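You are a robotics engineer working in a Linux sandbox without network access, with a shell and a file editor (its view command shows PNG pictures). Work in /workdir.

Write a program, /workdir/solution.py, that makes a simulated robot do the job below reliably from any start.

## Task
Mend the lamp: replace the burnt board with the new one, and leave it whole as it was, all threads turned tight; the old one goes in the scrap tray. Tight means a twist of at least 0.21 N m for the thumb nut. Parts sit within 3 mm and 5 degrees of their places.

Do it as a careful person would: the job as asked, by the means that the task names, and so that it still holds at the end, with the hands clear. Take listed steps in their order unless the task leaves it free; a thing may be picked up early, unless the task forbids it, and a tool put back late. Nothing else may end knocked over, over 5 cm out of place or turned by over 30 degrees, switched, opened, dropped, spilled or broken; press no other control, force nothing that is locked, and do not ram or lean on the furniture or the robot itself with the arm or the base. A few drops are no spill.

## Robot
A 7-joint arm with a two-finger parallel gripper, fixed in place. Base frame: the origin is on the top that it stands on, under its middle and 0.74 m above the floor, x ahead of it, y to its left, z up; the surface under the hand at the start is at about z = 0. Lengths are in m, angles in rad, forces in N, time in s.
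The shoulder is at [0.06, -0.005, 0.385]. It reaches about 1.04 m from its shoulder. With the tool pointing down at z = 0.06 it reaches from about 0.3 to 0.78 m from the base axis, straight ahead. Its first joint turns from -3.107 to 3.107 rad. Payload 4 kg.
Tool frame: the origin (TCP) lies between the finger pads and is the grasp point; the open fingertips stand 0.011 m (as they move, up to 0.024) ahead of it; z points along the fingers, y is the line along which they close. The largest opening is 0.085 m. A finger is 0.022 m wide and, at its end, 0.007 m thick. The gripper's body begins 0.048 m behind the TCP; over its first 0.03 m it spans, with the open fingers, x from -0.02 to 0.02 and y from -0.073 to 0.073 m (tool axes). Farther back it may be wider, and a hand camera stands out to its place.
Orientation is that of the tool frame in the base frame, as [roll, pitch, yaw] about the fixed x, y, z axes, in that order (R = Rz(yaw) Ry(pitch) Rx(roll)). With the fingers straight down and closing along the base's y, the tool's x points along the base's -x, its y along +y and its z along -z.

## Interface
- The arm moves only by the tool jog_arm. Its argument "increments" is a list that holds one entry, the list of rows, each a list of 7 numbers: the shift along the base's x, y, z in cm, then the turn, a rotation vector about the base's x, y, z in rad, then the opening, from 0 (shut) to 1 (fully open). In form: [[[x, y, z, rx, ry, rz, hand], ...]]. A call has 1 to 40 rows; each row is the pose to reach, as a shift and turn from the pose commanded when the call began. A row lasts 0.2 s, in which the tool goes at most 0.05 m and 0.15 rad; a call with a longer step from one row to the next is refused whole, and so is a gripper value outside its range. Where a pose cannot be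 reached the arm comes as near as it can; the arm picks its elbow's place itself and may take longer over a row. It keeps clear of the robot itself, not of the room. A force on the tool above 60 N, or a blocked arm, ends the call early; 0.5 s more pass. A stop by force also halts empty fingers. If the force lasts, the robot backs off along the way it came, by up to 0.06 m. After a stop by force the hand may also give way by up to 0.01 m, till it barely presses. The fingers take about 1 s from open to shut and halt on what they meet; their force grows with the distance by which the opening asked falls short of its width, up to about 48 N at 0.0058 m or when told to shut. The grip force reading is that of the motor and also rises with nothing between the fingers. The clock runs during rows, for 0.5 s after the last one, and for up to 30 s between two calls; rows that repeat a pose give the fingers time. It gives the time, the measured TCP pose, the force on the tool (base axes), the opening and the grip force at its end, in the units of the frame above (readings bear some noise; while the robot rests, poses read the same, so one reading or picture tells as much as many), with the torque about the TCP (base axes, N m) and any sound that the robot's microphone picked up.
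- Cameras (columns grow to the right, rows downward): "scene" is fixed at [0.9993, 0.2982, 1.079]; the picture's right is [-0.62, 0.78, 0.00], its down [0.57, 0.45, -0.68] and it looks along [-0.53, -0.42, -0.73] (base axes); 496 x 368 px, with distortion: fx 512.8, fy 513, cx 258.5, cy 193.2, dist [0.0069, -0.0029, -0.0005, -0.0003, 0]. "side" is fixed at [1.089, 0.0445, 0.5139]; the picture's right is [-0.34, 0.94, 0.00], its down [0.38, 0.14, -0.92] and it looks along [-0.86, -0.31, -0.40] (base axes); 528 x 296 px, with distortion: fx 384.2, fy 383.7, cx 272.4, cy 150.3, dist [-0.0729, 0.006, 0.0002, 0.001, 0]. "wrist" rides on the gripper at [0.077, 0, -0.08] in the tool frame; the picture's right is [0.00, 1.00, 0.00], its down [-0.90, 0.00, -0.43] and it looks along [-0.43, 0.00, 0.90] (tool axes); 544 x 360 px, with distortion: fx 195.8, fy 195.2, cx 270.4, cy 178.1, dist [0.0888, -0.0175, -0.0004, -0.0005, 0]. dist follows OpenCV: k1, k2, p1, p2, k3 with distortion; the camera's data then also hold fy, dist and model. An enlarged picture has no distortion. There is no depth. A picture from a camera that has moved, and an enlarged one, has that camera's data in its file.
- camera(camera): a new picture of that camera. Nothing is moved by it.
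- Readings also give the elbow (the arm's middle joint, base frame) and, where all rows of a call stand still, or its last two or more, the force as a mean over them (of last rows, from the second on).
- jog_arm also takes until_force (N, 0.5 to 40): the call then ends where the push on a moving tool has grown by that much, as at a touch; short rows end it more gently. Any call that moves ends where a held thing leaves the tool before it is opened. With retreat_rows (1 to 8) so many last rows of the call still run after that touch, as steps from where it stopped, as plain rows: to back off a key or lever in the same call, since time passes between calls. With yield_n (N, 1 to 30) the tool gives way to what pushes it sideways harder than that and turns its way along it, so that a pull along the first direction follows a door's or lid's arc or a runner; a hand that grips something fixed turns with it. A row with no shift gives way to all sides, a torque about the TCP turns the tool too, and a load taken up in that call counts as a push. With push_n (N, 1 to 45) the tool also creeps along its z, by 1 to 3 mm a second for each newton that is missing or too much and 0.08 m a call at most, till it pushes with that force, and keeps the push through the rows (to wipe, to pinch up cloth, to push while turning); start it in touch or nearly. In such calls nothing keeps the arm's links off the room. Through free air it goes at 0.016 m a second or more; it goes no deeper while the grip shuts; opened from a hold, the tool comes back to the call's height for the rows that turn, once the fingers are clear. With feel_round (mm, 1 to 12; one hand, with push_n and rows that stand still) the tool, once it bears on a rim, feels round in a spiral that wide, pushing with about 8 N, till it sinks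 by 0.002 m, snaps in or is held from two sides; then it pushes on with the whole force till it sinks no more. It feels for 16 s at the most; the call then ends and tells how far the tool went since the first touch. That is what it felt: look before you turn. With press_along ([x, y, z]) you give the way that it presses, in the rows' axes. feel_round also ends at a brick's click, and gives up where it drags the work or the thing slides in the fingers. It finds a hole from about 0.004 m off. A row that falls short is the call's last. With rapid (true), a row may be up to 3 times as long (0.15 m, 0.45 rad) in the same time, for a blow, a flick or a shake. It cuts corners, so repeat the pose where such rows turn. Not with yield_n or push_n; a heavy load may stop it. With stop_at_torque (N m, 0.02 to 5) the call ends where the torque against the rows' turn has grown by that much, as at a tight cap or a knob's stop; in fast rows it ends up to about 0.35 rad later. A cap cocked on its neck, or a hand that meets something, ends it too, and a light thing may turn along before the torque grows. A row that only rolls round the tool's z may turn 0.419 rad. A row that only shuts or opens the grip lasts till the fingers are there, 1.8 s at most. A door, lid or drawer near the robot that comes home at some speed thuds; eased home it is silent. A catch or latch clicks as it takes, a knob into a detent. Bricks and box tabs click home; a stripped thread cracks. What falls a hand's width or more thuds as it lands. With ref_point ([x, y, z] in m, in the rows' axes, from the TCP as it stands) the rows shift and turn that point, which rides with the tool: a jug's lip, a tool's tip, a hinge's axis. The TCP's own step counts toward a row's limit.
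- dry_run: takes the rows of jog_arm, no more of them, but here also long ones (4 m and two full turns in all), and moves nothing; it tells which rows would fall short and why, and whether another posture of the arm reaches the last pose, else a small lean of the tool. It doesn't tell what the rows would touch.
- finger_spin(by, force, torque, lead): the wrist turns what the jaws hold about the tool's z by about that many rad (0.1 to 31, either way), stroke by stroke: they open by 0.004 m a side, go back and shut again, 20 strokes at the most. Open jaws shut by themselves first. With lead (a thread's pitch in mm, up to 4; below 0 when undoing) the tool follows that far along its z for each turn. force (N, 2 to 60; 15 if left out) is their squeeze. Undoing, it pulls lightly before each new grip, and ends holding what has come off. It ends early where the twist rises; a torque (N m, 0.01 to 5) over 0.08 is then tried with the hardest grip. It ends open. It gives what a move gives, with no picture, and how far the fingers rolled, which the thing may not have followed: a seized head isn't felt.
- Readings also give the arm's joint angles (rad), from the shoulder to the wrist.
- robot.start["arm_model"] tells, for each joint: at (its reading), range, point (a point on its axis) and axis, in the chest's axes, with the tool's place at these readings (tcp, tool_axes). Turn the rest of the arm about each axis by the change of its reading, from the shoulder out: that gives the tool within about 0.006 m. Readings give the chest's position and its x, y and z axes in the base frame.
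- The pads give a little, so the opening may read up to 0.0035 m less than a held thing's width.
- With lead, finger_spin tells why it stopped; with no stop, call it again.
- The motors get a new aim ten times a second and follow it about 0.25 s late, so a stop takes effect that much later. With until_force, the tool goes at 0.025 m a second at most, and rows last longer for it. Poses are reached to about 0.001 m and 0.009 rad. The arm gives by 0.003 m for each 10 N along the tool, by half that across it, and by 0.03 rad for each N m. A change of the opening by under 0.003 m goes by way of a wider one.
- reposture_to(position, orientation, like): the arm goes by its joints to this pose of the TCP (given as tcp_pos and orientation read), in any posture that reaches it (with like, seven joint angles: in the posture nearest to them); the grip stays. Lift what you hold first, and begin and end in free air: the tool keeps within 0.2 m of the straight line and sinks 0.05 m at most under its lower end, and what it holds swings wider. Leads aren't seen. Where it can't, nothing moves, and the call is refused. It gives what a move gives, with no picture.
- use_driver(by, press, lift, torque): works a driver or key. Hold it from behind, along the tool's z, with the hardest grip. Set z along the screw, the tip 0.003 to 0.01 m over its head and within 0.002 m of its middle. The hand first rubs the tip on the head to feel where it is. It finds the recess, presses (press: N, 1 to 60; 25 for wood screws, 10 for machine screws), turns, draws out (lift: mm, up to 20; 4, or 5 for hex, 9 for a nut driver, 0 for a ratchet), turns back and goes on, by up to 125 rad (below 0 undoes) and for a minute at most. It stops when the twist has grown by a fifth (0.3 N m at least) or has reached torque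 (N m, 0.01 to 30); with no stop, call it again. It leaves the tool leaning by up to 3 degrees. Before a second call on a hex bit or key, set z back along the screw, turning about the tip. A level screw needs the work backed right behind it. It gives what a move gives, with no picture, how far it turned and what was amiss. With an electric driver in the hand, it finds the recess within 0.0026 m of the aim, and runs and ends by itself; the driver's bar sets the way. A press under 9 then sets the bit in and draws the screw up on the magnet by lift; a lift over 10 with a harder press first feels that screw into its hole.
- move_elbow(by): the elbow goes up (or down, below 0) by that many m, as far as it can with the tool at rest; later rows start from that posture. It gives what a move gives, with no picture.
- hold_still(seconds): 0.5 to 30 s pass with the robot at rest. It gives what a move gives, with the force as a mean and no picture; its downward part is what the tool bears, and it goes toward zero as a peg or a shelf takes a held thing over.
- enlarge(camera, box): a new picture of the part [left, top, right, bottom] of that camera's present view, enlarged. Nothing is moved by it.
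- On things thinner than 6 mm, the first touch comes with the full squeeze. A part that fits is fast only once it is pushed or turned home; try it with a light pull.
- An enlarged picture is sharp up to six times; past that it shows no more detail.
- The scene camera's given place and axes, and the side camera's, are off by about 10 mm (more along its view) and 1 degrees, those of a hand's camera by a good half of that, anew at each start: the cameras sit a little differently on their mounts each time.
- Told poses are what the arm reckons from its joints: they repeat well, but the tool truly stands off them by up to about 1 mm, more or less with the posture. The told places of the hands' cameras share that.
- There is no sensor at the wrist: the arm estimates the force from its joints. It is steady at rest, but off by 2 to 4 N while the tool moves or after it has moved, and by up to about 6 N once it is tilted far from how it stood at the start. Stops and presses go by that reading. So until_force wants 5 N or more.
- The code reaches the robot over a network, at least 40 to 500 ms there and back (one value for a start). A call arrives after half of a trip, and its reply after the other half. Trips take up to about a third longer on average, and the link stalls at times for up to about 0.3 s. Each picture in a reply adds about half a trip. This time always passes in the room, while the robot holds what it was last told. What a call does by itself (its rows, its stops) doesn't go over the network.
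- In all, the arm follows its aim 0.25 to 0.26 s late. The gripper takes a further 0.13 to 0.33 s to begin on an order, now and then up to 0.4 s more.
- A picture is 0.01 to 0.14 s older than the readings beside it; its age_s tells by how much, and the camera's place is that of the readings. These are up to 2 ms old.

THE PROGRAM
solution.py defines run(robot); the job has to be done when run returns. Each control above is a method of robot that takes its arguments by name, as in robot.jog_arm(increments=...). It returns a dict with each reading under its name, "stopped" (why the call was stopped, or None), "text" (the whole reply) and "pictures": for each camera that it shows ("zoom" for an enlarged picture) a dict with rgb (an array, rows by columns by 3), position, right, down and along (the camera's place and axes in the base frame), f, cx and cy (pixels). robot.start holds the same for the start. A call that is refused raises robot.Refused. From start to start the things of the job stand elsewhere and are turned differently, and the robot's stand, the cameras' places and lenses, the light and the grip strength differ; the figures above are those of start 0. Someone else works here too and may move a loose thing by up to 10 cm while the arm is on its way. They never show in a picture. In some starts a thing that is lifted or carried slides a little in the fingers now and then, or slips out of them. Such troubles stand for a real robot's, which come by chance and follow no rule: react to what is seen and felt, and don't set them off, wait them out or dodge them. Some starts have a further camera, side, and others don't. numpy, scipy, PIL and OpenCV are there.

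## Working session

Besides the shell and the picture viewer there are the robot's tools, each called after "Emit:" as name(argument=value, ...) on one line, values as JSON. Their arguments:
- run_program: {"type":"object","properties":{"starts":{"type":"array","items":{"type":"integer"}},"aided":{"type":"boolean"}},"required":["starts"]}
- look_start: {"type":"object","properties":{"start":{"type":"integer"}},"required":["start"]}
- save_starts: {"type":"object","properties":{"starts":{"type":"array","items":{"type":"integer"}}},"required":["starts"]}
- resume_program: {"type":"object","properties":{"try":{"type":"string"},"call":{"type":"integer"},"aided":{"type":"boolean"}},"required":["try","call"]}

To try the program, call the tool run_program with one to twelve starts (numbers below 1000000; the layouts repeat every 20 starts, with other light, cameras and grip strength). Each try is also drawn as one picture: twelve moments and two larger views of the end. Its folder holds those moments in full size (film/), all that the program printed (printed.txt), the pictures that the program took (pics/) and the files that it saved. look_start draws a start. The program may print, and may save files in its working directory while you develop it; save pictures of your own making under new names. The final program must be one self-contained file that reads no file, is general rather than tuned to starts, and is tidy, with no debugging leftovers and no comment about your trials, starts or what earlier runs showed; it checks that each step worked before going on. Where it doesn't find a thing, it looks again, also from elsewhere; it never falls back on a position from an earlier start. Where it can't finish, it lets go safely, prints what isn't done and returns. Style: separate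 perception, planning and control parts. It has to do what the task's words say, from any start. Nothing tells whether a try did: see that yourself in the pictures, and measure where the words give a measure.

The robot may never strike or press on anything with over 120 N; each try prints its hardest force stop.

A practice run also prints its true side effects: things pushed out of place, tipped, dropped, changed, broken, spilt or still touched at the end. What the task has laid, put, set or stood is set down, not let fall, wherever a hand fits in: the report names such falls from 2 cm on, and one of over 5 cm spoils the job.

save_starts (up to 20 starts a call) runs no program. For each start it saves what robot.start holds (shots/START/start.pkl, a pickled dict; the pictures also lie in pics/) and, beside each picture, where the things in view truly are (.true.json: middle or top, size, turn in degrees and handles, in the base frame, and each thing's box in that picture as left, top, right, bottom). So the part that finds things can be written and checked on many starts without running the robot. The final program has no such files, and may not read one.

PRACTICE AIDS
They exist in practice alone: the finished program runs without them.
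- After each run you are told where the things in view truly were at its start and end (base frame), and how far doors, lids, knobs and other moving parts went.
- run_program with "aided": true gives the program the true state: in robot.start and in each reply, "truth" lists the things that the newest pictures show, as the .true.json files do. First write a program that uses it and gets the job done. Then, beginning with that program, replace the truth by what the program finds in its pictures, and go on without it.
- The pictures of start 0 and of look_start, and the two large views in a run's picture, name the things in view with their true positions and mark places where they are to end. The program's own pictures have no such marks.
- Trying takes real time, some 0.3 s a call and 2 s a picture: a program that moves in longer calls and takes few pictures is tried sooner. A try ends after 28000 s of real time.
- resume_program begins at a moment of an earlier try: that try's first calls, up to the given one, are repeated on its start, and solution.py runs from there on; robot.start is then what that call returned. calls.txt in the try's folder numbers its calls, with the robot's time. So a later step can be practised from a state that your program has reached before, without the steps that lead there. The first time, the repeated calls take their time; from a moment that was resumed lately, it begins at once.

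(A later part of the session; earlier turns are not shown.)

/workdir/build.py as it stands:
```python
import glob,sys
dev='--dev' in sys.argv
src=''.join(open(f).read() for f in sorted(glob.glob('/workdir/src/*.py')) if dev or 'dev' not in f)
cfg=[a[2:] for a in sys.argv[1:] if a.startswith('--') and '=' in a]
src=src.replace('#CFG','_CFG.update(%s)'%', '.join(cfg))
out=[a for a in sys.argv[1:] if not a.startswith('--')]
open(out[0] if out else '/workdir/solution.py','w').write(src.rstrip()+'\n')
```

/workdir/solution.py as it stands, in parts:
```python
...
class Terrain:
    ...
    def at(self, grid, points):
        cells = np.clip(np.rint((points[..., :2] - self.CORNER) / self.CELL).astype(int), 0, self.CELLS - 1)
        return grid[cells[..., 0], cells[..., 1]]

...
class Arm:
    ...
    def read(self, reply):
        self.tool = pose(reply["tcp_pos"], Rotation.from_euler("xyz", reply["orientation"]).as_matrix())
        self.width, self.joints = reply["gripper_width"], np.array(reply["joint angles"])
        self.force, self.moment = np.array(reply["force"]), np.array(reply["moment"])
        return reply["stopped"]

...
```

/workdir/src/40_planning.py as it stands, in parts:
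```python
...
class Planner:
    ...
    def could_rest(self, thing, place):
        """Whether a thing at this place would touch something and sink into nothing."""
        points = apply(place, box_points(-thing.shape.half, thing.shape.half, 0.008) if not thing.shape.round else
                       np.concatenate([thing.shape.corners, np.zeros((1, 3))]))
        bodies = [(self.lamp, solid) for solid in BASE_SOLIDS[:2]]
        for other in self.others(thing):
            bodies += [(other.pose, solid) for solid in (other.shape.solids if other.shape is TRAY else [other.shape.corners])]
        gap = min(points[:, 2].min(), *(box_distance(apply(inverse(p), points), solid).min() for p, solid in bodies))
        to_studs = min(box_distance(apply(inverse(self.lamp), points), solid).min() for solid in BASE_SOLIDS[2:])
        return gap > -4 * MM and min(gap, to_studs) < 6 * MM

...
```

```bash
cd /workdir && cat src/00_head.py src/10_models.py
```

```text
"""Mend the UV lamp: take it apart, swap the burnt board for the new one and build it up again.

Perception fits wire models of the parts to the wrist camera's pictures, planning picks grasps,
parking places and paths, control moves the arm, and the job strings the steps together.
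Lengths are in metres and angles in radians; a pose is a 4 x 4 matrix in the base frame.
"""
import collections
import contextlib
import copy
import functools
import itertools

import cv2
import numpy as np
from scipy import ndimage
from scipy.spatial.transform import Rotation

MM = 0.001
DEG = np.pi / 180
X, Y, Z = np.eye(3)


class Trouble(Exception):
    """A step did not work out and may be tried again."""


class GiveUp(Exception):
    """The job cannot be finished."""


# ======================================================================================
# Geometry
# ======================================================================================

def turn(vector):
    return cv2.Rodrigues(np.asarray(vector, float))[0]


def turn_between(start, end):
    """The rotation vector, in base axes, that takes one pose's axes to another's."""
    return Rotation.from_matrix(end[:3, :3] @ start[:3, :3].T).as_rotvec()


def pose(position=(0, 0, 0), rotation=np.eye(3)):
    result = np.eye(4)
    result[:3, :3], result[:3, 3] = rotation, position
    return result


def flat_pose(x, y, z, yaw):
    return pose((x, y, z), turn(Z * yaw))


def inverse(p):
    return pose(-p[:3, :3].T @ p[:3, 3], p[:3, :3].T)


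def apply(p, points):
    return np.asarray(points) @ p[:3, :3].T + p[:3, 3]


def apply_all(poses, points):
    """The points as each of many poses carries them: poses x points x 3."""
    return np.asarray(points) @ poses[:, :3, :3].transpose(0, 2, 1) + poses[:, None, :3, 3]


def shifted(p, shift):
    return pose(p[:3, 3] + shift, p[:3, :3])


def at_height(p, z):
    return shifted(p, Z * (z - p[2, 3]))


def turned(p, vector, about=None):
    """The pose turned about base axes through a point (its own origin unless given)."""
    about = p[:3, 3] if about is None else np.asarray(about)
    rotation = turn(vector)
    return pose(about + rotation @ (p[:3, 3] - about), rotation @ p[:3, :3])


def moved(p, twist, axes):
    """The pose shifted by twist[:3] and turned on the spot by twist[3:], both in the given axes."""
    return pose(p[:3, 3] + axes @ twist[:3], turn(axes @ twist[3:6]) @ p[:3, :3])


def moved_all(p, twists, axes):
    poses = np.tile(p, (len(twists), 1, 1))
    poses[:, :3, :3] = Rotation.from_rotvec(twists[:, 3:] @ axes.T).as_matrix() @ p[:3, :3]
    poses[:, :3, 3] += twists[:, :3] @ axes.T
    return poses


def unit(vector):
    return np.asarray(vector, float) / max(np.linalg.norm(vector), 1e-12)


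def wrap(angle):
    return (angle + np.pi) % (2 * np.pi) - np.pi


def bearing(vector):
    return float(np.arctan2(vector[1], vector[0]))


def heading(angle):
    return np.array([np.cos(angle), np.sin(angle), 0.0])


def angle_between(a, b):
    return float(np.arccos(np.clip(unit(a) @ unit(b), -1, 1)))


def distance(a, b):
    return float(np.linalg.norm(a[:3, 3] - b[:3, 3]))


def box_corners(low, high):
    return np.array(list(itertools.product(*zip(low, high))), float)


def box_points(low, high, step):
    """A lattice that fills a box."""
    axes = [np.linspace(a, b, int(np.ceil(abs(b - a) / step)) + 1) for a, b in zip(low, high)]
    return np.stack(np.meshgrid(*axes, indexing="ij"), -1).reshape(-1, 3)


def box_distance(points, corners):
    """How far points lie outside an upright box; inside it, less than zero."""
    beyond = np.maximum(corners.min(0) - points, points - corners.max(0))
    return np.linalg.norm(np.maximum(beyond, 0), axis=1) + np.minimum(beyond.max(1), 0)


def hand_pose(position, yaw, lean=0.0):
    """Fingers down, the camera's side towards yaw, the fingertips leaning that way by lean."""
    return pose(position, turn(Z * yaw) @ turn(-Y * lean) @ np.diag([1.0, -1.0, -1.0]))


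# ======================================================================================
# The things: the lamp's parts, the tray and the hand
# ======================================================================================

BASE_HALF, TAB_HALF = np.array([0.105, 0.045, 0.055]), np.array([0.132, 0.014, 0.008])
STUD_X, STUD_TOP = 0.085, 0.115
PIN_X, PIN_TOP = 0.054, 0.063
TRAY_FLOOR, TRAY_WALL = 0.004, 0.006
NUT_HEAD, NUT_NECK = 13.85 * MM, -2.2 * MM
THREAD_PITCH, THREAD_TURNS = 1 * MM, 6
TIGHT_TORQUE = 0.21
FULL_OPENING = 0.085


class Wires:
    """Points along a thing's edges, each with its tangent and the normals of its two faces."""

    def __init__(self):
        self.rows = np.zeros((0, 4, 3))

    def line(self, start, end, face, other_face):
        start, end = np.asarray(start, float), np.asarray(end, float)
        length = np.linalg.norm(end - start)
        count = max(2, int(length / (6 * MM if length > 0.06 else 2.5 * MM)))
        shares = (np.arange(count) + 1) / (count + 1)
        rows = [(start + s * (end - start), unit(end - start), face, other_face) for s in shares]
        self.rows = np.concatenate([self.rows, rows])
        return self

    def box(self, half):
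        for along, a, b in ((X, Y, Z), (Y, Z, X), (Z, X, Y)):
            for i, j in itertools.product((-1, 1), repeat=2):
                self.line((i * a + j * b - along) * half, (i * a + j * b + along) * half, i * a, j * b)
        return self

    def ring(self, centre, radius, face, count, rim=False):
        """A circle round z: the rim of a cylinder, or else the mouth of a hole."""
        spokes = [heading(a) for a in np.arange(count) * 2 * np.pi / count]
        rows = [(np.add(centre, radius * s), np.cross(Z, s), face, s if rim else face) for s in spokes]
        self.rows = np.concatenate([self.rows, rows])
        return self

    def frame(self, half, face, rim=False):
        """A level rectangle with a corner at half: the rim of a block, or else a line on a face."""
        for out, along in ((X, Y), (-X, Y), (Y, X), (-Y, X)):
            self.line((out - along + Z) * half, (out + along + Z) * half, face, out if rim else face)
        return self


class Shape:
    """A kind of thing, about the middle of its box: x along its length, z up.

    tint is its colour class, found at the points tinted; face is the class of the middle of its top.
    A plain box with no such face is reversible: it is the same upside down.
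    """

    def __init__(self, size, tint, wires, tinted, solids=None, face=None):
        self.size, self.tint, self.wires, self.tinted, self.face = np.array(size), tint, wires.rows, tinted, face
        self.half = self.size / 2
        self.round, self.reversible = size[0] == size[1], solids is None and face is None
        self.solids = solids or [box_corners(-self.half, self.half)]
        self.corners = np.concatenate(self.solids)
        self.body = self.corners if self.round else box_points(-self.half, self.half, 0.015)
        self.middle = box_points(self.half * (-0.6, -0.5, 1), self.half * (0.6, 0.5, 1), 0.012)
        fringe = self.half + 0.012
        self.fringe = np.array([fringe[0] * heading(a) for a in np.arange(12) * np.pi / 6]) if self.round else \
            border_points(fringe[0], fringe[1], 0.02)


def border_points(half_x, half_y, step):
    points = box_points((-half_x, -half_y, 0), (half_x, half_y, 0), step)
    return points[np.isclose(np.abs(points[:, :2]), (half_x, half_y)).any(1)]


def end_points(start, end, half_y):
    points = box_points((start, -half_y, 0), (end, half_y, 0), 0.012)
    return np.concatenate([points, -points])


def bar_wires(half, hole_x, hole_radius):
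    wires = Wires().box(half)
    for end, face in itertools.product((-1, 1), repeat=2):
        wires.ring((end * hole_x, 0, face * half[2]), hole_radius, face * Z, 10)
    return wires


def frame_shape(thickness, tint, opening_y):
    """A bar with an oblong opening and a hole for each stud."""
    half = np.array([0.098, 0.024, thickness / 2])
    wires = bar_wires(half, STUD_X, 4 * MM)
    for face in (-1, 1):
        wires.frame((0.06, opening_y, face * half[2]), face * Z)
    return Shape(2 * half, tint, wires, np.concatenate([border_points(0.093, 0.0195, 0.02), end_points(0.07, 0.07, 0.008)]))


def board_shape(face):
    """A copper block with a hole for each pin and the circuit on its top."""
    half = np.array([0.065, 0.018, 0.009])
    wires = bar_wires(half, PIN_X, 3.2 * MM).frame((0.049, 0.016, half[2]), Z)
    return Shape(2 * half, "copper", wires, end_points(0.055, 0.061, 0.012) + 4 * MM * Z, face=face)


def shield_shape():
    """A plate with a skirt down each long side."""
    half, wall = np.array([0.105, 0.029, 0.007]), 4 * MM
    under, inner = half[2] - wall, half[1] - wall
    wires = Wires()
    for s in (-1, 1):
        for z, face in ((half[2], Z), (-half[2], -Z)):
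            wires.line((-half[0], s * half[1], z), (half[0], s * half[1], z), face, s * Y)
        for z, face in ((half[2], Z), (under, -Z)):
            wires.line((s * half[0], -inner, z), (s * half[0], inner, z), face, s * X)
            wires.ring((s * STUD_X, 0, z), 4 * MM, face, 10)
    solids = [box_corners((-half[0], -half[1], under), half)]
    solids += [box_corners((-half[0], s * inner, -half[2]), (half[0], s * half[1], under)) for s in (-1, 1)]
    return Shape(2 * half, "amber", wires, border_points(0.099, 0.022, 0.022) + under * Z, solids)


def nut_shape():
    """A knurled head on a short collar."""
    head, collar, top, neck = NUT_HEAD, 7 * MM, 10 * MM, NUT_NECK
    wires = Wires().ring(top * Z, head - 0.3 * MM, Z, 40, rim=True).ring(neck * Z, head, -Z, 40, rim=True)
    wires.ring(top * Z, 3.2 * MM, Z, 24).ring(-top * Z, 3.2 * MM, -Z, 24).ring(-top * Z, collar, -Z, 16, rim=True)
    spokes = np.array([heading(a) for a in np.arange(12) * np.pi / 6])
    solids = [np.concatenate([spokes * r + Z * z for z in span]) for r, span in ((head, (neck, top)), (collar, (-top, neck)))]
    return Shape((0.028, 0.028, 0.02), "black", wires, solids[0] * (0.75, 0.75, 0.8), solids)


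def tray_shape():
    half = np.array([0.095, 0.055, 0.015])
    solids = [box_corners(-half, (half[0], half[1], TRAY_FLOOR - half[2]))]
    for out, along in ((X, Y), (-X, Y), (Y, X), (-Y, X)):
        solids.append(box_corners((out - along - Z) * half - TRAY_WALL * out, (out + along + Z) * half))
    wires = Wires().frame(half - (2.3 * MM, 2.3 * MM, 0), Z, rim=True)
    return Shape(2 * half, "red", wires, border_points(0.083, 0.043, 0.02) + 8 * MM * Z, solids)


NEW_BOARD, BURNT_BOARD = board_shape("circuit"), board_shape("scorched")
REFLECTOR, WINDOW = frame_shape(0.014, "metal", 0.0115), frame_shape(0.012, "blue", 0.015)
SHIELD, NUT, TRAY = shield_shape(), nut_shape(), tray_shape()

# Height of each part's middle in the lamp as built.
SEAT_HEIGHT = {NEW_BOARD: 0.064, BURNT_BOARD: 0.064, REFLECTOR: 0.080, WINDOW: 0.093, SHIELD: 0.096, NUT: 0.113}

# What stays on the bench when the lamp is apart: base, tabs and studs.
BASE_SOLIDS = [box_corners(half * (-1, -1, 0), half) for half in (BASE_HALF, TAB_HALF)]
BASE_SOLIDS += [box_corners((x - 8 * MM, -8 * MM, 0), (x + 8 * MM, 8 * MM, STUD_TOP)) for x in (-STUD_X, STUD_X)]

# The robot's own stand, with the distance that the arm keeps from it: plate, mast and the arm's column.
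STAND_SOLIDS = [box_corners((-0.12, -0.139, 0), (0.129, 0.229, 0.11)), box_corners((-0.095, 0.115, 0), (-0.005, 0.205, 1)),
                box_corners((0, -0.065, 0), (0.12, 0.055, 0.5))]


class Thing:
    """A loose thing: where it was last seen, its seat in the lamp and its parking spot."""

    def __init__(self, name, shape, place=None):
        self.name, self.shape, self.pose, self.seat, self.spot = name, shape, place, None, None
        self.lost, self.handled = place is None, False

    def seated(self):
        """Whether the part is in its place in the lamp; a nut may still stand at the top of its thread."""
        if self.seat is None or self.lost:
            return False
        offset = inverse(self.seat) @ self.pose
        if self.shape.round:
            return (np.linalg.norm(offset[:2, 3]) < 6 * MM and offset[2, 2] > np.cos(20 * DEG)
                    and -4 * MM < offset[2, 3] < THREAD_TURNS * THREAD_PITCH + 3.5 * MM)
        hole = 0.85 * self.shape.half * X
        return np.abs(np.abs(apply(offset, [hole, -hole])) - hole).max() < 5 * MM and offset[2, 2] > np.cos(8 * DEG)

    def on_its_face(self):
        """Whether it is a bar that lies upside down."""
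        return not self.shape.round and self.pose[2, 2] < -0.7

    def solids(self, place=None):
        return [apply(self.pose if place is None else place, solid) for solid in self.shape.solids]


def fingertip_reach(opening):
    """How far the fingertips stand ahead of the TCP; they swing forward as the fingers close."""
    swing = opening / 0.1143 - 0.094
    return 0.011 + 0.055 * (np.sqrt(1 - swing ** 2) - 0.76)


def finger_solids(opening):
    """Convex pieces, in the tool frame, that cover the fingers and the palm."""
    gap, tip = opening / 2, fingertip_reach(opening)
    solids = [box_corners((-0.02, -0.035, -0.1), (0.02, 0.035, -0.056))]
    for side in (np.array([1, 1, 1]), np.array([1, -1, 1])):
        pad = box_corners((-0.011, gap, tip - 0.04), (0.011, gap + 0.007, tip))
        backing = box_corners((-0.011, gap + 0.004, tip - 0.04), (0.011, gap + 0.014, tip - 0.012))
        joint = box_corners((-0.016, gap + 0.001, tip - 0.055), (0.016, gap + 0.022, tip - 0.043))
        knuckle = box_corners((-0.02, 0.01, -0.1), (0.02, 0.06, -0.075))
        solids += [np.concatenate([pad, backing]) * side, np.concatenate([joint, knuckle]) * side]
    return solids


@functools.lru_cache(None)
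def hand_points(opening):
    """Points, in the tool frame, on the parts of the hand that could meet something."""
    gap, tip = opening / 2, fingertip_reach(opening)
    finger = np.concatenate([box_points((-0.011, gap, tip), (0.011, gap + 0.008, tip), 0.011),
                             box_points((-0.011, gap, tip - 0.026), (0.011, gap + 0.015, tip - 0.013), 0.015),
                             box_points((-0.017, gap, tip - 0.043), (0.017, gap + 0.026, tip - 0.043), 0.017)])
    palm = box_points((-0.02, -0.073, -0.064), (0.02, 0.073, -0.048), 0.02)
    body = [0.046 * heading(a) - depth * Z for a in np.arange(16) * np.pi / 8 for depth in (0.08, 0.095, 0.11, 0.13, 0.15, 0.2, 0.3)]
    camera = box_points((0.06, -0.03, -0.14), (0.105, 0.03, -0.06), 0.03)
    plug = box_points((-0.065, -0.025, -0.15), (-0.065, 0.025, -0.105), 0.025)
    return np.concatenate([finger, finger * (1, -1, 1), palm, body, camera, plug])
```

```bash
cd /workdir && python3 - <<'E'
p='src/40_planning.py'; s=open(p).read()
old='''        """Whether a thing at this place would touch something and sink into nothing."""
'''
new='''        """Whether a thing at this place would touch something and sink into nothing."""
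        if thing.shape.round and self.terrain.at(self.terrain.height, place[:3, 3]) > place[2, 3] + 0.12:
            return False
'''
assert old in s; open(p,'w').write(s.replace(old,new))
E
cp -r src bak/src_2055; python3 build.py --dev && python3 -c "import ast;ast.parse(open('solution.py').read())" && grep -n "_CFG" solution.py | head -3
```

```text
1977:_CFG = dict(drop=0.0, scenario=None)
1978:_CFG.update()
1991:        s.rng = np.random.default_rng(int(r.start['pictures']['wrist']['rgb'].sum()) % 100000 + _CFG.get('seed', 0))
```

Emit:
run_program(starts=[22,26,28,29,52,34,35,37,58,39,51,41], aided=true)

```text
start 22: the program ran to its end; ended at 1286 s after 840 calls; force stops 0; side effects: none; picture: runs/020_start22/film.png
truly, at the start (base frame, m): board middle [0.165, 0.246, 0.009], turned 61.0 degrees; reflector middle [0.4, 0.137, 0.08], turned 0.0 degrees; lamp window middle [0.4, 0.137, 0.093], turned 0.0 degrees; amber shield middle [0.4, 0.137, 0.096], turned 0.0 degrees; thumb nut middle [0.315, 0.137, 0.113], turned 0.0 degrees; thumb nut middle [0.485, 0.137, 0.113], turned 0.0 degrees; burnt board middle [0.4, 0.137, 0.064], turned 0.0 degrees; scrap top [0.78, 0.19, 0.004], turned 0.0 degrees; lid middle [0.68, 0.0, 0.164], turned -7.0 degrees; full ink bottle middle [0.68, 0.0, 0.084], turned -7.0 degrees
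truly, at the end (base frame, m): board middle [0.401, 0.136, 0.064], turned 0.0 degrees; reflector middle [0.4, 0.136, 0.08], turned 0.0 degrees; lamp window middle [0.4, 0.137, 0.093], turned 0.0 degrees; amber shield middle [0.4, 0.137, 0.096], turned 0.0 degrees; thumb nut middle [0.315, 0.137, 0.113], turned -54.0 degrees; thumb nut middle [0.485, 0.137, 0.113], turned 67.0 degrees; burnt board middle [0.781, 0.189, 0.013], turned 0.0 degrees; scrap top [0.78, 0.19, 0.004], turned 0.0 degrees; lid middle [0.68, 0.0, 0.164], turned -7.0 degrees; full ink bottle middle [0.68, 0.0, 0.084], turned -7.0 degrees; leaflet middle [0.357, 0.481, 0.133], turned 1.0 degrees
5 lines; last: The lamp is mended and the burnt board is in the scrap tray.

start 26: the program ran to its end; ended at 1232 s after 788 calls; force stops 0; side effects: none; picture: runs/020_start26/film.png
truly, at the start (base frame, m): board middle [0.303, 0.328, 0.009], turned -166.0 degrees; reflector middle [0.4, 0.137, 0.08], turned 0.0 degrees; lamp window middle [0.4, 0.137, 0.093], turned 0.0 degrees; amber shield middle [0.4, 0.137, 0.096], turned 0.0 degrees; thumb nut middle [0.315, 0.137, 0.113], turned 0.0 degrees; thumb nut middle [0.485, 0.137, 0.113], turned 0.0 degrees; scrap top [0.78, 0.19, 0.004], turned 0.0 degrees; lid middle [0.68, 0.0, 0.164], turned -7.0 degrees; full ink bottle middle [0.68, 0.0, 0.084], turned -7.0 degrees
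truly, at the end (base frame, m): board middle [0.4, 0.137, 0.064], turned 180.0 degrees; reflector middle [0.4, 0.138, 0.08], turned 0.0 degrees; lamp window middle [0.401, 0.137, 0.093], turned 0.0 degrees; amber shield middle [0.4, 0.136, 0.096], turned 0.0 degrees; thumb nut middle [0.315, 0.137, 0.113], turned -44.0 degrees; thumb nut middle [0.485, 0.137, 0.113], turned 66.0 degrees; burnt board middle [0.78, 0.19, 0.013], turned 0.0 degrees; scrap top [0.78, 0.19, 0.004], turned 0.0 degrees; lid middle [0.68, 0.0, 0.164], turned -7.0 degrees; full ink bottle middle [0.68, 0.0, 0.084], turned -7.0 degrees; leaflet middle [0.435, 0.506, 0.133], turned -1.0 degrees
4 lines; last: The lamp is mended and the burnt board is in the scrap tray.

start 28: the program ran to its end; ended at 1382 s after 876 calls; force stops 0; side effects: none; picture: runs/020_start28/film.png
truly, at the start (base frame, m): board middle [0.395, -0.038, 0.009], turned -40.0 degrees; reflector middle [0.469, 0.238, 0.08], turned 45.0 degrees; lamp window middle [0.469, 0.238, 0.093], turned 45.0 degrees; amber shield middle [0.469, 0.238, 0.096], turned 45.0 degrees; thumb nut middle [0.409, 0.178, 0.113], turned 45.0 degrees; thumb nut middle [0.529, 0.299, 0.113], turned 45.0 degrees; burnt board middle [0.469, 0.238, 0.064], turned 45.0 degrees; scrap top [0.7, 0.545, 0.004], turned 45.0 degrees; lid middle [0.764, 0.34, 0.164], turned 38.0 degrees; leaflet middle [0.207, 0.404, 0.133], turned 27.0 degrees; full ink bottle middle [0.764, 0.34, 0.084], turned 38.0 degrees
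truly, at the end (base frame, m): board middle [0.469, 0.239, 0.064], turned 45.0 degrees; reflector middle [0.468, 0.238, 0.08], turned 45.0 degrees; lamp window middle [0.47, 0.238, 0.093], turned 45.0 degrees; amber shield middle [0.469, 0.239, 0.096], turned 45.0 degrees; thumb nut middle [0.409, 0.178, 0.113], turned -16.0 degrees; thumb nut middle [0.529, 0.299, 0.113], turned 105.0 degrees; burnt board middle [0.693, 0.537, 0.013], turned 45.0 degrees; scrap top [0.7, 0.545, 0.004], turned 45.0 degrees; lid middle [0.764, 0.34, 0.164], turned 38.0 degrees; leaflet middle [0.207, 0.404, 0.133], turned 27.0 degrees; full ink bottle middle [0.764, 0.34, 0.084], turned 38.0 degrees
5 lines; last: The lamp is mended and the burnt board is in the scrap tray.

start 29: the program ran to its end; ended at 1309 s after 848 calls; force stops 0; side effects: none; picture: runs/020_start29/film.png
truly, at the start (base frame, m): board middle [0.762, -0.117, 0.009], turned -162.0 degrees; reflector middle [0.55, -0.187, 0.08], turned -180.0 degrees; lamp window middle [0.55, -0.187, 0.093], turned -180.0 degrees; amber shield middle [0.55, -0.187, 0.096], turned -180.0 degrees; thumb nut middle [0.635, -0.187, 0.113], turned -180.0 degrees; thumb nut middle [0.465, -0.187, 0.113], turned -180.0 degrees; burnt board middle [0.55, -0.187, 0.064], turned -180.0 degrees; scrap top [0.17, -0.24, 0.004], turned -180.0 degrees; lid middle [0.27, -0.05, 0.164], turned 173.0 degrees; full ink bottle middle [0.27, -0.05, 0.084], turned 173.0 degrees
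truly, at the end (base frame, m): board middle [0.55, -0.187, 0.064], turned -180.0 degrees; reflector middle [0.549, -0.187, 0.08], turned 180.0 degrees; lamp window middle [0.551, -0.187, 0.093], turned 180.0 degrees; amber shield middle [0.551, -0.187, 0.096], turned 180.0 degrees; thumb nut middle [0.635, -0.187, 0.113], turned 7.0 degrees; thumb nut middle [0.465, -0.187, 0.113], turned 90.0 degrees; burnt board middle [0.172, -0.24, 0.013], turned 180.0 degrees; scrap top [0.17, -0.24, 0.004], turned -180.0 degrees; lid middle [0.27, -0.05, 0.164], turned 173.0 degrees; leaflet middle [0.644, -0.46, 0.133], turned -168.0 degrees; full ink bottle middle [0.27, -0.05, 0.084], turned 173.0 degrees
4 lines; last: The lamp is mended and the burnt board is in the scrap tray.

start 52: the program ran to its end; ended at 1323 s after 841 calls; force stops 0; side effects: none; picture: runs/020_start52/film.png
truly, at the start (base frame, m): board middle [0.27, -0.226, 0.009], turned 176.0 degrees; reflector middle [0.5, -0.163, 0.08], turned 0.0 degrees; lamp window middle [0.5, -0.163, 0.093], turned 0.0 degrees; amber shield middle [0.5, -0.163, 0.096], turned 0.0 degrees; thumb nut middle [0.415, -0.163, 0.113], turned 0.0 degrees; thumb nut middle [0.585, -0.163, 0.113], turned 0.0 degrees; burnt board middle [0.5, -0.163, 0.064], turned 0.0 degrees; scrap top [0.88, -0.11, 0.004], turned 0.0 degrees; leaflet middle [0.49, 0.059, 0.133], turned -19.0 degrees; lid middle [0.78, -0.3, 0.164], turned -7.0 degrees; full ink bottle middle [0.78, -0.3, 0.084], turned -7.0 degrees
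truly, at the end (base frame, m): board middle [0.501, -0.163, 0.064], turned 180.0 degrees; reflector middle [0.501, -0.164, 0.08], turned 0.0 degrees; lamp window middle [0.5, -0.164, 0.093], turned 0.0 degrees; amber shield middle [0.499, -0.163, 0.096], turned 0.0 degrees; thumb nut middle [0.415, -0.163, 0.113], turned -35.0 degrees; thumb nut middle [0.585, -0.163, 0.113], turned -20.0 degrees; burnt board middle [0.88, -0.111, 0.013], turned 0.0 degrees; scrap top [0.88, -0.11, 0.004], turned 0.0 degrees; leaflet middle [0.49, 0.059, 0.133], turned -19.0 degrees; lid middle [0.78, -0.3, 0.164], turned -7.0 degrees; full ink bottle middle [0.78, -0.3, 0.084], turned -7.0 degrees
4 lines; last: The lamp is mended and the burnt board is in the scrap tray.

start 34: the program ran to its end; ended at 1322 s after 774 calls; force stops 0; side effects: none; picture: runs/020_start34/film.png
truly, at the start (base frame, m): board middle [0.276, 0.114, 0.009], turned 156.0 degrees; reflector middle [0.469, 0.238, 0.08], turned 45.0 degrees; lamp window middle [0.469, 0.238, 0.093], turned 45.0 degrees; amber shield middle [0.469, 0.238, 0.096], turned 45.0 degrees; thumb nut middle [0.409, 0.178, 0.113], turned 45.0 degrees; thumb nut middle [0.529, 0.299, 0.113], turned 45.0 degrees; burnt board middle [0.469, 0.238, 0.064], turned 45.0 degrees; scrap top [0.7, 0.545, 0.004], turned 45.0 degrees; leaflet middle [0.26, 0.455, 0.133], turned 45.0 degrees
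truly, at the end (base frame, m): board middle [0.469, 0.238, 0.064], turned -136.0 degrees; reflector middle [0.469, 0.238, 0.08], turned 45.0 degrees; lamp window middle [0.469, 0.239, 0.093], turned 45.0 degrees; amber shield middle [0.469, 0.238, 0.096], turned 45.0 degrees; thumb nut middle [0.409, 0.178, 0.113], turned 31.0 degrees; thumb nut middle [0.529, 0.299, 0.113], turned -66.0 degrees; burnt board middle [0.693, 0.537, 0.013], turned 45.0 degrees; scrap top [0.7, 0.545, 0.004], turned 45.0 degrees; lid middle [0.764, 0.34, 0.164], turned 38.0 degrees; leaflet middle [0.26, 0.455, 0.133], turned 45.0 degrees; full ink bottle middle [0.764, 0.34, 0.084], turned 38.0 degrees
4 lines; last: The lamp is mended and the burnt board is in the scrap tray.

start 35: the program ran to its end; ended at 1355 s after 895 calls; force stops 0; side effects: none; picture: runs/020_start35/film.png
truly, at the start (base frame, m): board middle [0.296, -0.091, 0.009], turned 103.0 degrees; reflector middle [0.469, 0.238, 0.08], turned 45.0 degrees; lamp window middle [0.469, 0.238, 0.093], turned 45.0 degrees; amber shield middle [0.469, 0.238, 0.096], turned 45.0 degrees; thumb nut middle [0.409, 0.178, 0.113], turned 45.0 degrees; thumb nut middle [0.529, 0.299, 0.113], turned 45.0 degrees; burnt board middle [0.469, 0.238, 0.064], turned 45.0 degrees; scrap top [0.7, 0.545, 0.004], turned 45.0 degrees; leaflet middle [0.199, 0.454, 0.133], turned 33.0 degrees
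truly, at the end (base frame, m): board middle [0.469, 0.239, 0.064], turned -135.0 degrees; reflector middle [0.469, 0.239, 0.08], turned 45.0 degrees; lamp window middle [0.469, 0.239, 0.093], turned 45.0 degrees; amber shield middle [0.469, 0.239, 0.096], turned 45.0 degrees; thumb nut middle [0.409, 0.178, 0.113], turned 20.0 degrees; thumb nut middle [0.529, 0.299, 0.113], turned 79.0 degrees; burnt board middle [0.695, 0.539, 0.013], turned 45.0 degrees; scrap top [0.7, 0.545, 0.004], turned 45.0 degrees; lid middle [0.764, 0.34, 0.164], turned 38.0 degrees; full ink bottle middle [0.764, 0.34, 0.084], turned 38.0 degrees; leaflet middle [0.199, 0.454, 0.133], turned 33.0 degrees
7 lines; last: The lamp is mended and the burnt board is in the scrap tray.

start 37: the program ran to its end; ended at 1385 s after 824 calls; force stops 0; side effects: none; picture: runs/020_start37/film.png
truly, at the start (base frame, m): board middle [0.325, 0.074, 0.009], turned -161.0 degrees; reflector middle [0.539, 0.168, 0.08], turned 45.0 degrees; lamp window middle [0.539, 0.168, 0.093], turned 45.0 degrees; amber shield middle [0.539, 0.168, 0.096], turned 45.0 degrees; thumb nut middle [0.479, 0.108, 0.113], turned 45.0 degrees; thumb nut middle [0.6, 0.228, 0.113], turned 45.0 degrees; burnt board middle [0.539, 0.168, 0.064], turned 45.0 degrees; scrap top [0.771, 0.474, 0.004], turned 45.0 degrees; lid middle [0.834, 0.269, 0.164], turned 38.0 degrees
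truly, at the end (base frame, m): board middle [0.54, 0.168, 0.064], turned -135.0 degrees; reflector middle [0.54, 0.168, 0.08], turned 45.0 degrees; lamp window middle [0.54, 0.167, 0.093], turned 45.0 degrees; amber shield middle [0.541, 0.168, 0.096], turned 45.0 degrees; thumb nut middle [0.479, 0.108, 0.113], turned -150.0 degrees; thumb nut middle [0.6, 0.228, 0.113], turned 118.0 degrees; burnt board middle [0.774, 0.477, 0.013], turned 45.0 degrees; scrap top [0.771, 0.474, 0.004], turned 45.0 degrees; lid middle [0.834, 0.269, 0.164], turned 38.0 degrees; full ink bottle middle [0.834, 0.269, 0.084], turned 38.0 degrees; leaflet middle [0.389, 0.476, 0.133], turned 38.0 degrees
4 lines; last: The lamp is mended and the burnt board is in the scrap tray.

start 58: the program ran to its end; ended at 1384 s after 873 calls; force stops 0; side effects: none; picture: runs/020_start58/film.png
truly, at the start (base frame, m): board middle [0.825, -0.164, 0.009], turned 2.0 degrees; reflector middle [0.45, -0.187, 0.08], turned -180.0 degrees; lamp window middle [0.45, -0.187, 0.093], turned -180.0 degrees; amber shield middle [0.45, -0.187, 0.096], turned -180.0 degrees; thumb nut middle [0.535, -0.187, 0.113], turned -180.0 degrees; thumb nut middle [0.365, -0.187, 0.113], turned -180.0 degrees; burnt board middle [0.45, -0.187, 0.064], turned -180.0 degrees; scrap top [0.07, -0.24, 0.004], turned -180.0 degrees; lid middle [0.17, -0.05, 0.164], turned 173.0 degrees
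truly, at the end (base frame, m): board middle [0.45, -0.187, 0.064], turned 1.0 degrees; reflector middle [0.45, -0.186, 0.08], turned -180.0 degrees; lamp window middle [0.45, -0.187, 0.093], turned 180.0 degrees; amber shield middle [0.449, -0.187, 0.096], turned 180.0 degrees; thumb nut middle [0.535, -0.187, 0.113], turned 61.0 degrees; thumb nut middle [0.365, -0.187, 0.113], turned 140.0 degrees; burnt board middle [0.072, -0.241, 0.013], turned 180.0 degrees; scrap top [0.07, -0.24, 0.004], turned -180.0 degrees; lid middle [0.17, -0.05, 0.164], turned 173.0 degrees; leaflet middle [0.373, -0.469, 0.133], turned -178.0 degrees; full ink bottle middle [0.17, -0.05, 0.084], turned 173.0 degrees
5 lines; last: The lamp is mended and the burnt board is in the scrap tray.

start 39: the program ran to its end; ended at 1816 s after 1023 calls; force stops 0; side effects: none; picture: runs/020_start39/film.png
truly, at the start (base frame, m): board middle [0.135, 0.262, 0.009], turned -95.0 degrees; reflector middle [0.38, -0.115, 0.08], turned -45.0 degrees; amber shield middle [0.38, -0.115, 0.096], turned -45.0 degrees; thumb nut middle [0.32, -0.055, 0.113], turned -45.0 degrees; thumb nut middle [0.44, -0.175, 0.113], turned -45.0 degrees; burnt board middle [0.38, -0.115, 0.064], turned -45.0 degrees; scrap top [0.686, -0.346, 0.004], turned -45.0 degrees; lid middle [0.481, -0.41, 0.164], turned -52.0 degrees; full ink bottle middle [0.481, -0.41, 0.084], turned -52.0 degrees
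truly, at the end (base frame, m): board middle [0.379, -0.115, 0.064], turned 135.0 degrees; reflector middle [0.38, -0.115, 0.08], turned -45.0 degrees; amber shield middle [0.379, -0.115, 0.096], turned -45.0 degrees; thumb nut middle [0.32, -0.055, 0.113], turned -75.0 degrees; thumb nut middle [0.44, -0.175, 0.113], turned -12.0 degrees; burnt board middle [0.686, -0.348, 0.013], turned -45.0 degrees; scrap top [0.686, -0.346, 0.004], turned -45.0 degrees; lid middle [0.481, -0.41, 0.164], turned -52.0 degrees; leaflet middle [0.526, 0.127, 0.133], turned -56.0 degrees; full ink bottle middle [0.481, -0.41, 0.084], turned -52.0 degrees
6 lines; last: The lamp is mended and the burnt board is in the scrap tray.

start 51: the program ran to its end; ended at 2294 s after 1112 calls; force stops 0; side effects: none; picture: runs/020_start51/film.png
truly, at the start (base frame, m): board middle [0.034, 0.296, 0.009], turned -166.0 degrees; reflector middle [0.45, 0.187, 0.08], turned 0.0 degrees; amber shield middle [0.45, 0.187, 0.096], turned 0.0 degrees; thumb nut middle [0.365, 0.187, 0.113], turned 0.0 degrees; thumb nut middle [0.535, 0.187, 0.113], turned 0.0 degrees; burnt board middle [0.45, 0.187, 0.064], turned 0.0 degrees; scrap top [0.83, 0.24, 0.004], turned 0.0 degrees; lid middle [0.73, 0.05, 0.164], turned -7.0 degrees; full ink bottle middle [0.73, 0.05, 0.084], turned -7.0 degrees
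truly, at the end (base frame, m): board middle [0.449, 0.188, 0.064], turned 180.0 degrees; reflector middle [0.45, 0.187, 0.08], turned 0.0 degrees; lamp window middle [0.45, 0.187, 0.093], turned 0.0 degrees; amber shield middle [0.449, 0.186, 0.096], turned 0.0 degrees; thumb nut middle [0.365, 0.187, 0.113], turned -83.0 degrees; thumb nut middle [0.535, 0.187, 0.113], turned -81.0 degrees; burnt board middle [0.833, 0.241, 0.013], turned 0.0 degrees; scrap top [0.83, 0.24, 0.004], turned 0.0 degrees; lid middle [0.73, 0.05, 0.164], turned -7.0 degrees; leaflet middle [0.415, 0.496, 0.133], turned 6.0 degrees; full ink bottle middle [0.73, 0.05, 0.084], turned -7.0 degrees
7 lines; last: The lamp is mended and the burnt board is in the scrap tray.

start 41: the program ran to its end; ended at 1596 s after 897 calls; force stops 0; side effects: none; picture: runs/020_start41/film.png
truly, at the start (base frame, m): board middle [0.217, 0.236, 0.009], turned -29.0 degrees; reflector middle [0.327, 0.38, 0.08], turned 45.0 degrees; amber shield middle [0.327, 0.38, 0.096], turned 45.0 degrees; thumb nut middle [0.267, 0.32, 0.113], turned 45.0 degrees; thumb nut middle [0.387, 0.44, 0.113], turned 45.0 degrees; burnt board middle [0.327, 0.38, 0.064], turned 45.0 degrees; scrap top [0.558, 0.686, 0.004], turned 45.0 degrees; lid middle [0.622, 0.481, 0.164], turned 38.0 degrees; full ink bottle middle [0.622, 0.481, 0.084], turned 38.0 degrees
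truly, at the end (base frame, m): board middle [0.328, 0.38, 0.064], turned -135.0 degrees; reflector middle [0.327, 0.38, 0.08], turned 45.0 degrees; amber shield middle [0.327, 0.381, 0.096], turned 45.0 degrees; thumb nut middle [0.267, 0.32, 0.113], turned 26.0 degrees; thumb nut middle [0.387, 0.44, 0.113], turned 91.0 degrees; burnt board middle [0.559, 0.685, 0.013], turned 45.0 degrees; scrap top [0.558, 0.686, 0.004], turned 45.0 degrees; lid middle [0.622, 0.481, 0.164], turned 38.0 degrees; full ink bottle middle [0.622, 0.481, 0.084], turned 38.0 degrees; leaflet middle [0.043, 0.562, 0.133], turned 53.0 degrees
6 lines; last: The lamp is mended and the burnt board is in the scrap tray.
```

```bash
cd /workdir; for s in 22 26 28 29 52 34 35 37 58 39 51 41; do echo "== $s"; grep -E "PRINT|\] (hunt|nudge|turn_over|recover)" runs/020_start$s/log.txt | grep -v "is mended" | cut -c1-130; done
```

```text
== 22
[372 600s] PRINT Trying again: the reflector is no longer where it was.
[372 600s] recover  q [-0.3  0.8 -0.1  2.1  0.3  0.2 -0.1]
[380 610s] hunt reflector  q [-0.2  0.8  0.   1.9 -0.   0.7 -0.6]
[736 1153s] PRINT The second thumb nut stands a twist of 0.36 N m.
[809 1249s] PRINT The first thumb nut stands a twist of 0.39 N m.
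[836 1281s] PRINT The second thumb nut stands a twist of 0.47 N m.
== 26
[691 1101s] PRINT The second thumb nut stands a twist of 0.44 N m.
[750 1184s] PRINT The first thumb nut stands a twist of 0.48 N m.
[784 1226s] PRINT The second thumb nut stands a twist of 0.40 N m.
== 28
[324 551s] PRINT Trying again: the burnt board cannot be set down as it is held.
[324 551s] recover  q [ 0.3  0.8 -0.2  2.1 -0.2 -0.1  0.6]
[741 1203s] PRINT The second thumb nut stands a twist of 0.38 N m.
[818 1310s] PRINT The first thumb nut stands a twist of 0.45 N m.
[872 1377s] PRINT The second thumb nut stands a twist of 0.38 N m.
== 29
[687 1101s] PRINT The second thumb nut stands a twist of 0.50 N m.
[786 1234s] PRINT The first thumb nut stands a twist of 0.46 N m.
[844 1303s] PRINT The second thumb nut stands a twist of 0.39 N m.
== 52
[727 1171s] PRINT The second thumb nut stands a twist of 0.38 N m.
[800 1273s] PRINT The first thumb nut stands a twist of 0.37 N m.
[837 1317s] PRINT The second thumb nut stands a twist of 0.41 N m.
== 34
[690 1201s] PRINT The second thumb nut stands a twist of 0.40 N m.
[741 1280s] PRINT The first thumb nut stands a twist of 0.39 N m.
[770 1316s] PRINT The second thumb nut stands a twist of 0.49 N m.
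== 35
[330 529s] PRINT Trying again: the burnt board cannot be set down as it is held.
[330 529s] recover  q [ 0.3  0.8 -0.2  2.1 -0.1 -0.1  0.5]
[357 567s] PRINT Trying again: the burnt board cannot be set down as it is held.
[357 567s] recover  q [-0.2  1.  -0.3  1.7  0.   0.2  0.8]
[381 598s] PRINT Trying again: the burnt board cannot be set down as it is held.
[381 598s] recover  q [-0.2  1.  -0.3  1.6  0.1  0.2  0.8]
[785 1214s] PRINT The second thumb nut stands a twist of 0.59 N m.
[859 1313s] PRINT The first thumb nut stands a twist of 0.56 N m.
[891 1349s] PRINT The second thumb nut stands a twist of 0.40 N m.
== 37
[715 1229s] PRINT The second thumb nut stands a twist of 0.38 N m.
[782 1329s] PRINT The first thumb nut stands a twist of 0.65 N m.
[820 1378s] PRINT The second thumb nut stands a twist of 0.54 N m.
== 58
[351 586s] PRINT Trying again: the new board is no longer where it was.
[351 586s] recover  q [-0.3  1.4 -0.1  0.5  0.1  1.1  0.2]
[358 595s] hunt new board  q [-0.2  1.3  0.   0.5 -0.   1.1 -0.6]
[758 1230s] PRINT The second thumb nut stands a twist of 0.38 N m.
[834 1337s] PRINT The first thumb nut stands a twist of 0.40 N m.
[869 1379s] PRINT The second thumb nut stands a twist of 0.39 N m.
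== 39
[119 236s] PRINT Trying again: the thing slipped out of the fingers.
[119 236s] recover  q [-0.4  1.3 -0.1  0.8  0.1  1.1  0.6]
[120 238s] hunt first thumb nut  q [-0.4  1.2 -0.1  0.8  0.1  1.2  0.6]
[391 724s] PRINT Trying again: the arm was stopped: stopped in row 2: the arm was blocked; the commanded pose is now the measured 
[391 724s] recover  q [-0.6  0.9 -0.3  1.8  0.1  0.9 -0.4]
[400 741s] hunt new board  q [-0.6  1.2 -0.2  1.   0.3  1.4  0.1]
[560 998s] hunt first thumb nut  q [ 0.3  1.5  0.4  2.5 -0.8 -1.  -1.1]
[615 1119s] hunt first thumb nut  q [-0.4  0.5  0.   1.9 -0.   0.8  0.6]
[905 1646s] PRINT The second thumb nut stands a twist of 0.45 N m.
[957 1726s] PRINT The first thumb nut stands a twist of 0.42 N m.
[1019 1809s] PRINT The second thumb nut stands a twist of 0.42 N m.
== 51
[374 692s] PRINT Trying again: the thing slipped out of the fingers.
[374 692s] recover  q [ 1.2  0.8 -0.1  2.3 -0.4  0.2 -0.6]
[375 694s] hunt new board  q [ 1.3  0.6  0.   2.2 -0.4  0.4 -0.6]
[430 838s] PRINT Trying again: the thing slipped out of the fingers.
[430 838s] recover  q [ 0.4  0.6  0.   1.9 -0.   0.6 -0.4]
[431 840s] hunt new board  q [ 0.4  0.5  0.   1.9 -0.   0.7 -0.4]
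[617 1425s] PRINT Trying again: the thing slipped out of the fingers.
[617 1425s] recover  q [ 0.2  1.2 -0.3  1.1  0.4  0.9  1. ]
[618 1427s] hunt reflector  q [ 0.2  1.1 -0.3  1.1  0.3  1.   1. ]
[944 2038s] PRINT The second thumb nut stands a twist of 0.39 N m.
[1022 2165s] PRINT The first thumb nut stands a twist of 0.49 N m.
[1108 2287s] PRINT The second thumb nut stands a twist of 0.62 N m.
== 41
[297 545s] PRINT Trying again: the thing slipped out of the fingers.
[297 545s] recover  q [ 0.8  0.7 -0.1  1.7  0.1  0.7 -0.1]
[298 547s] hunt reflector  q [ 0.8  0.7 -0.1  1.6  0.1  0.8 -0.1]
[390 729s] PRINT Trying again: the thing slipped out of the fingers.
[390 729s] recover  q [ 0.9  0.6 -0.   2.1  0.   0.5 -0.6]
[391 731s] hunt new board  q [ 0.9  0.5 -0.1  2.   0.   0.6 -0.6]
[430 821s] hunt new board  q [-0.5  1.2 -0.7  1.7  0.2  0.9  0.6]
[785 1434s] PRINT The second thumb nut stands a twist of 0.38 N m.
[863 1551s] PRINT The first thumb nut stands a twist of 0.45 N m.
[893 1590s] PRINT The second thumb nut stands a twist of 0.58 N m.
```

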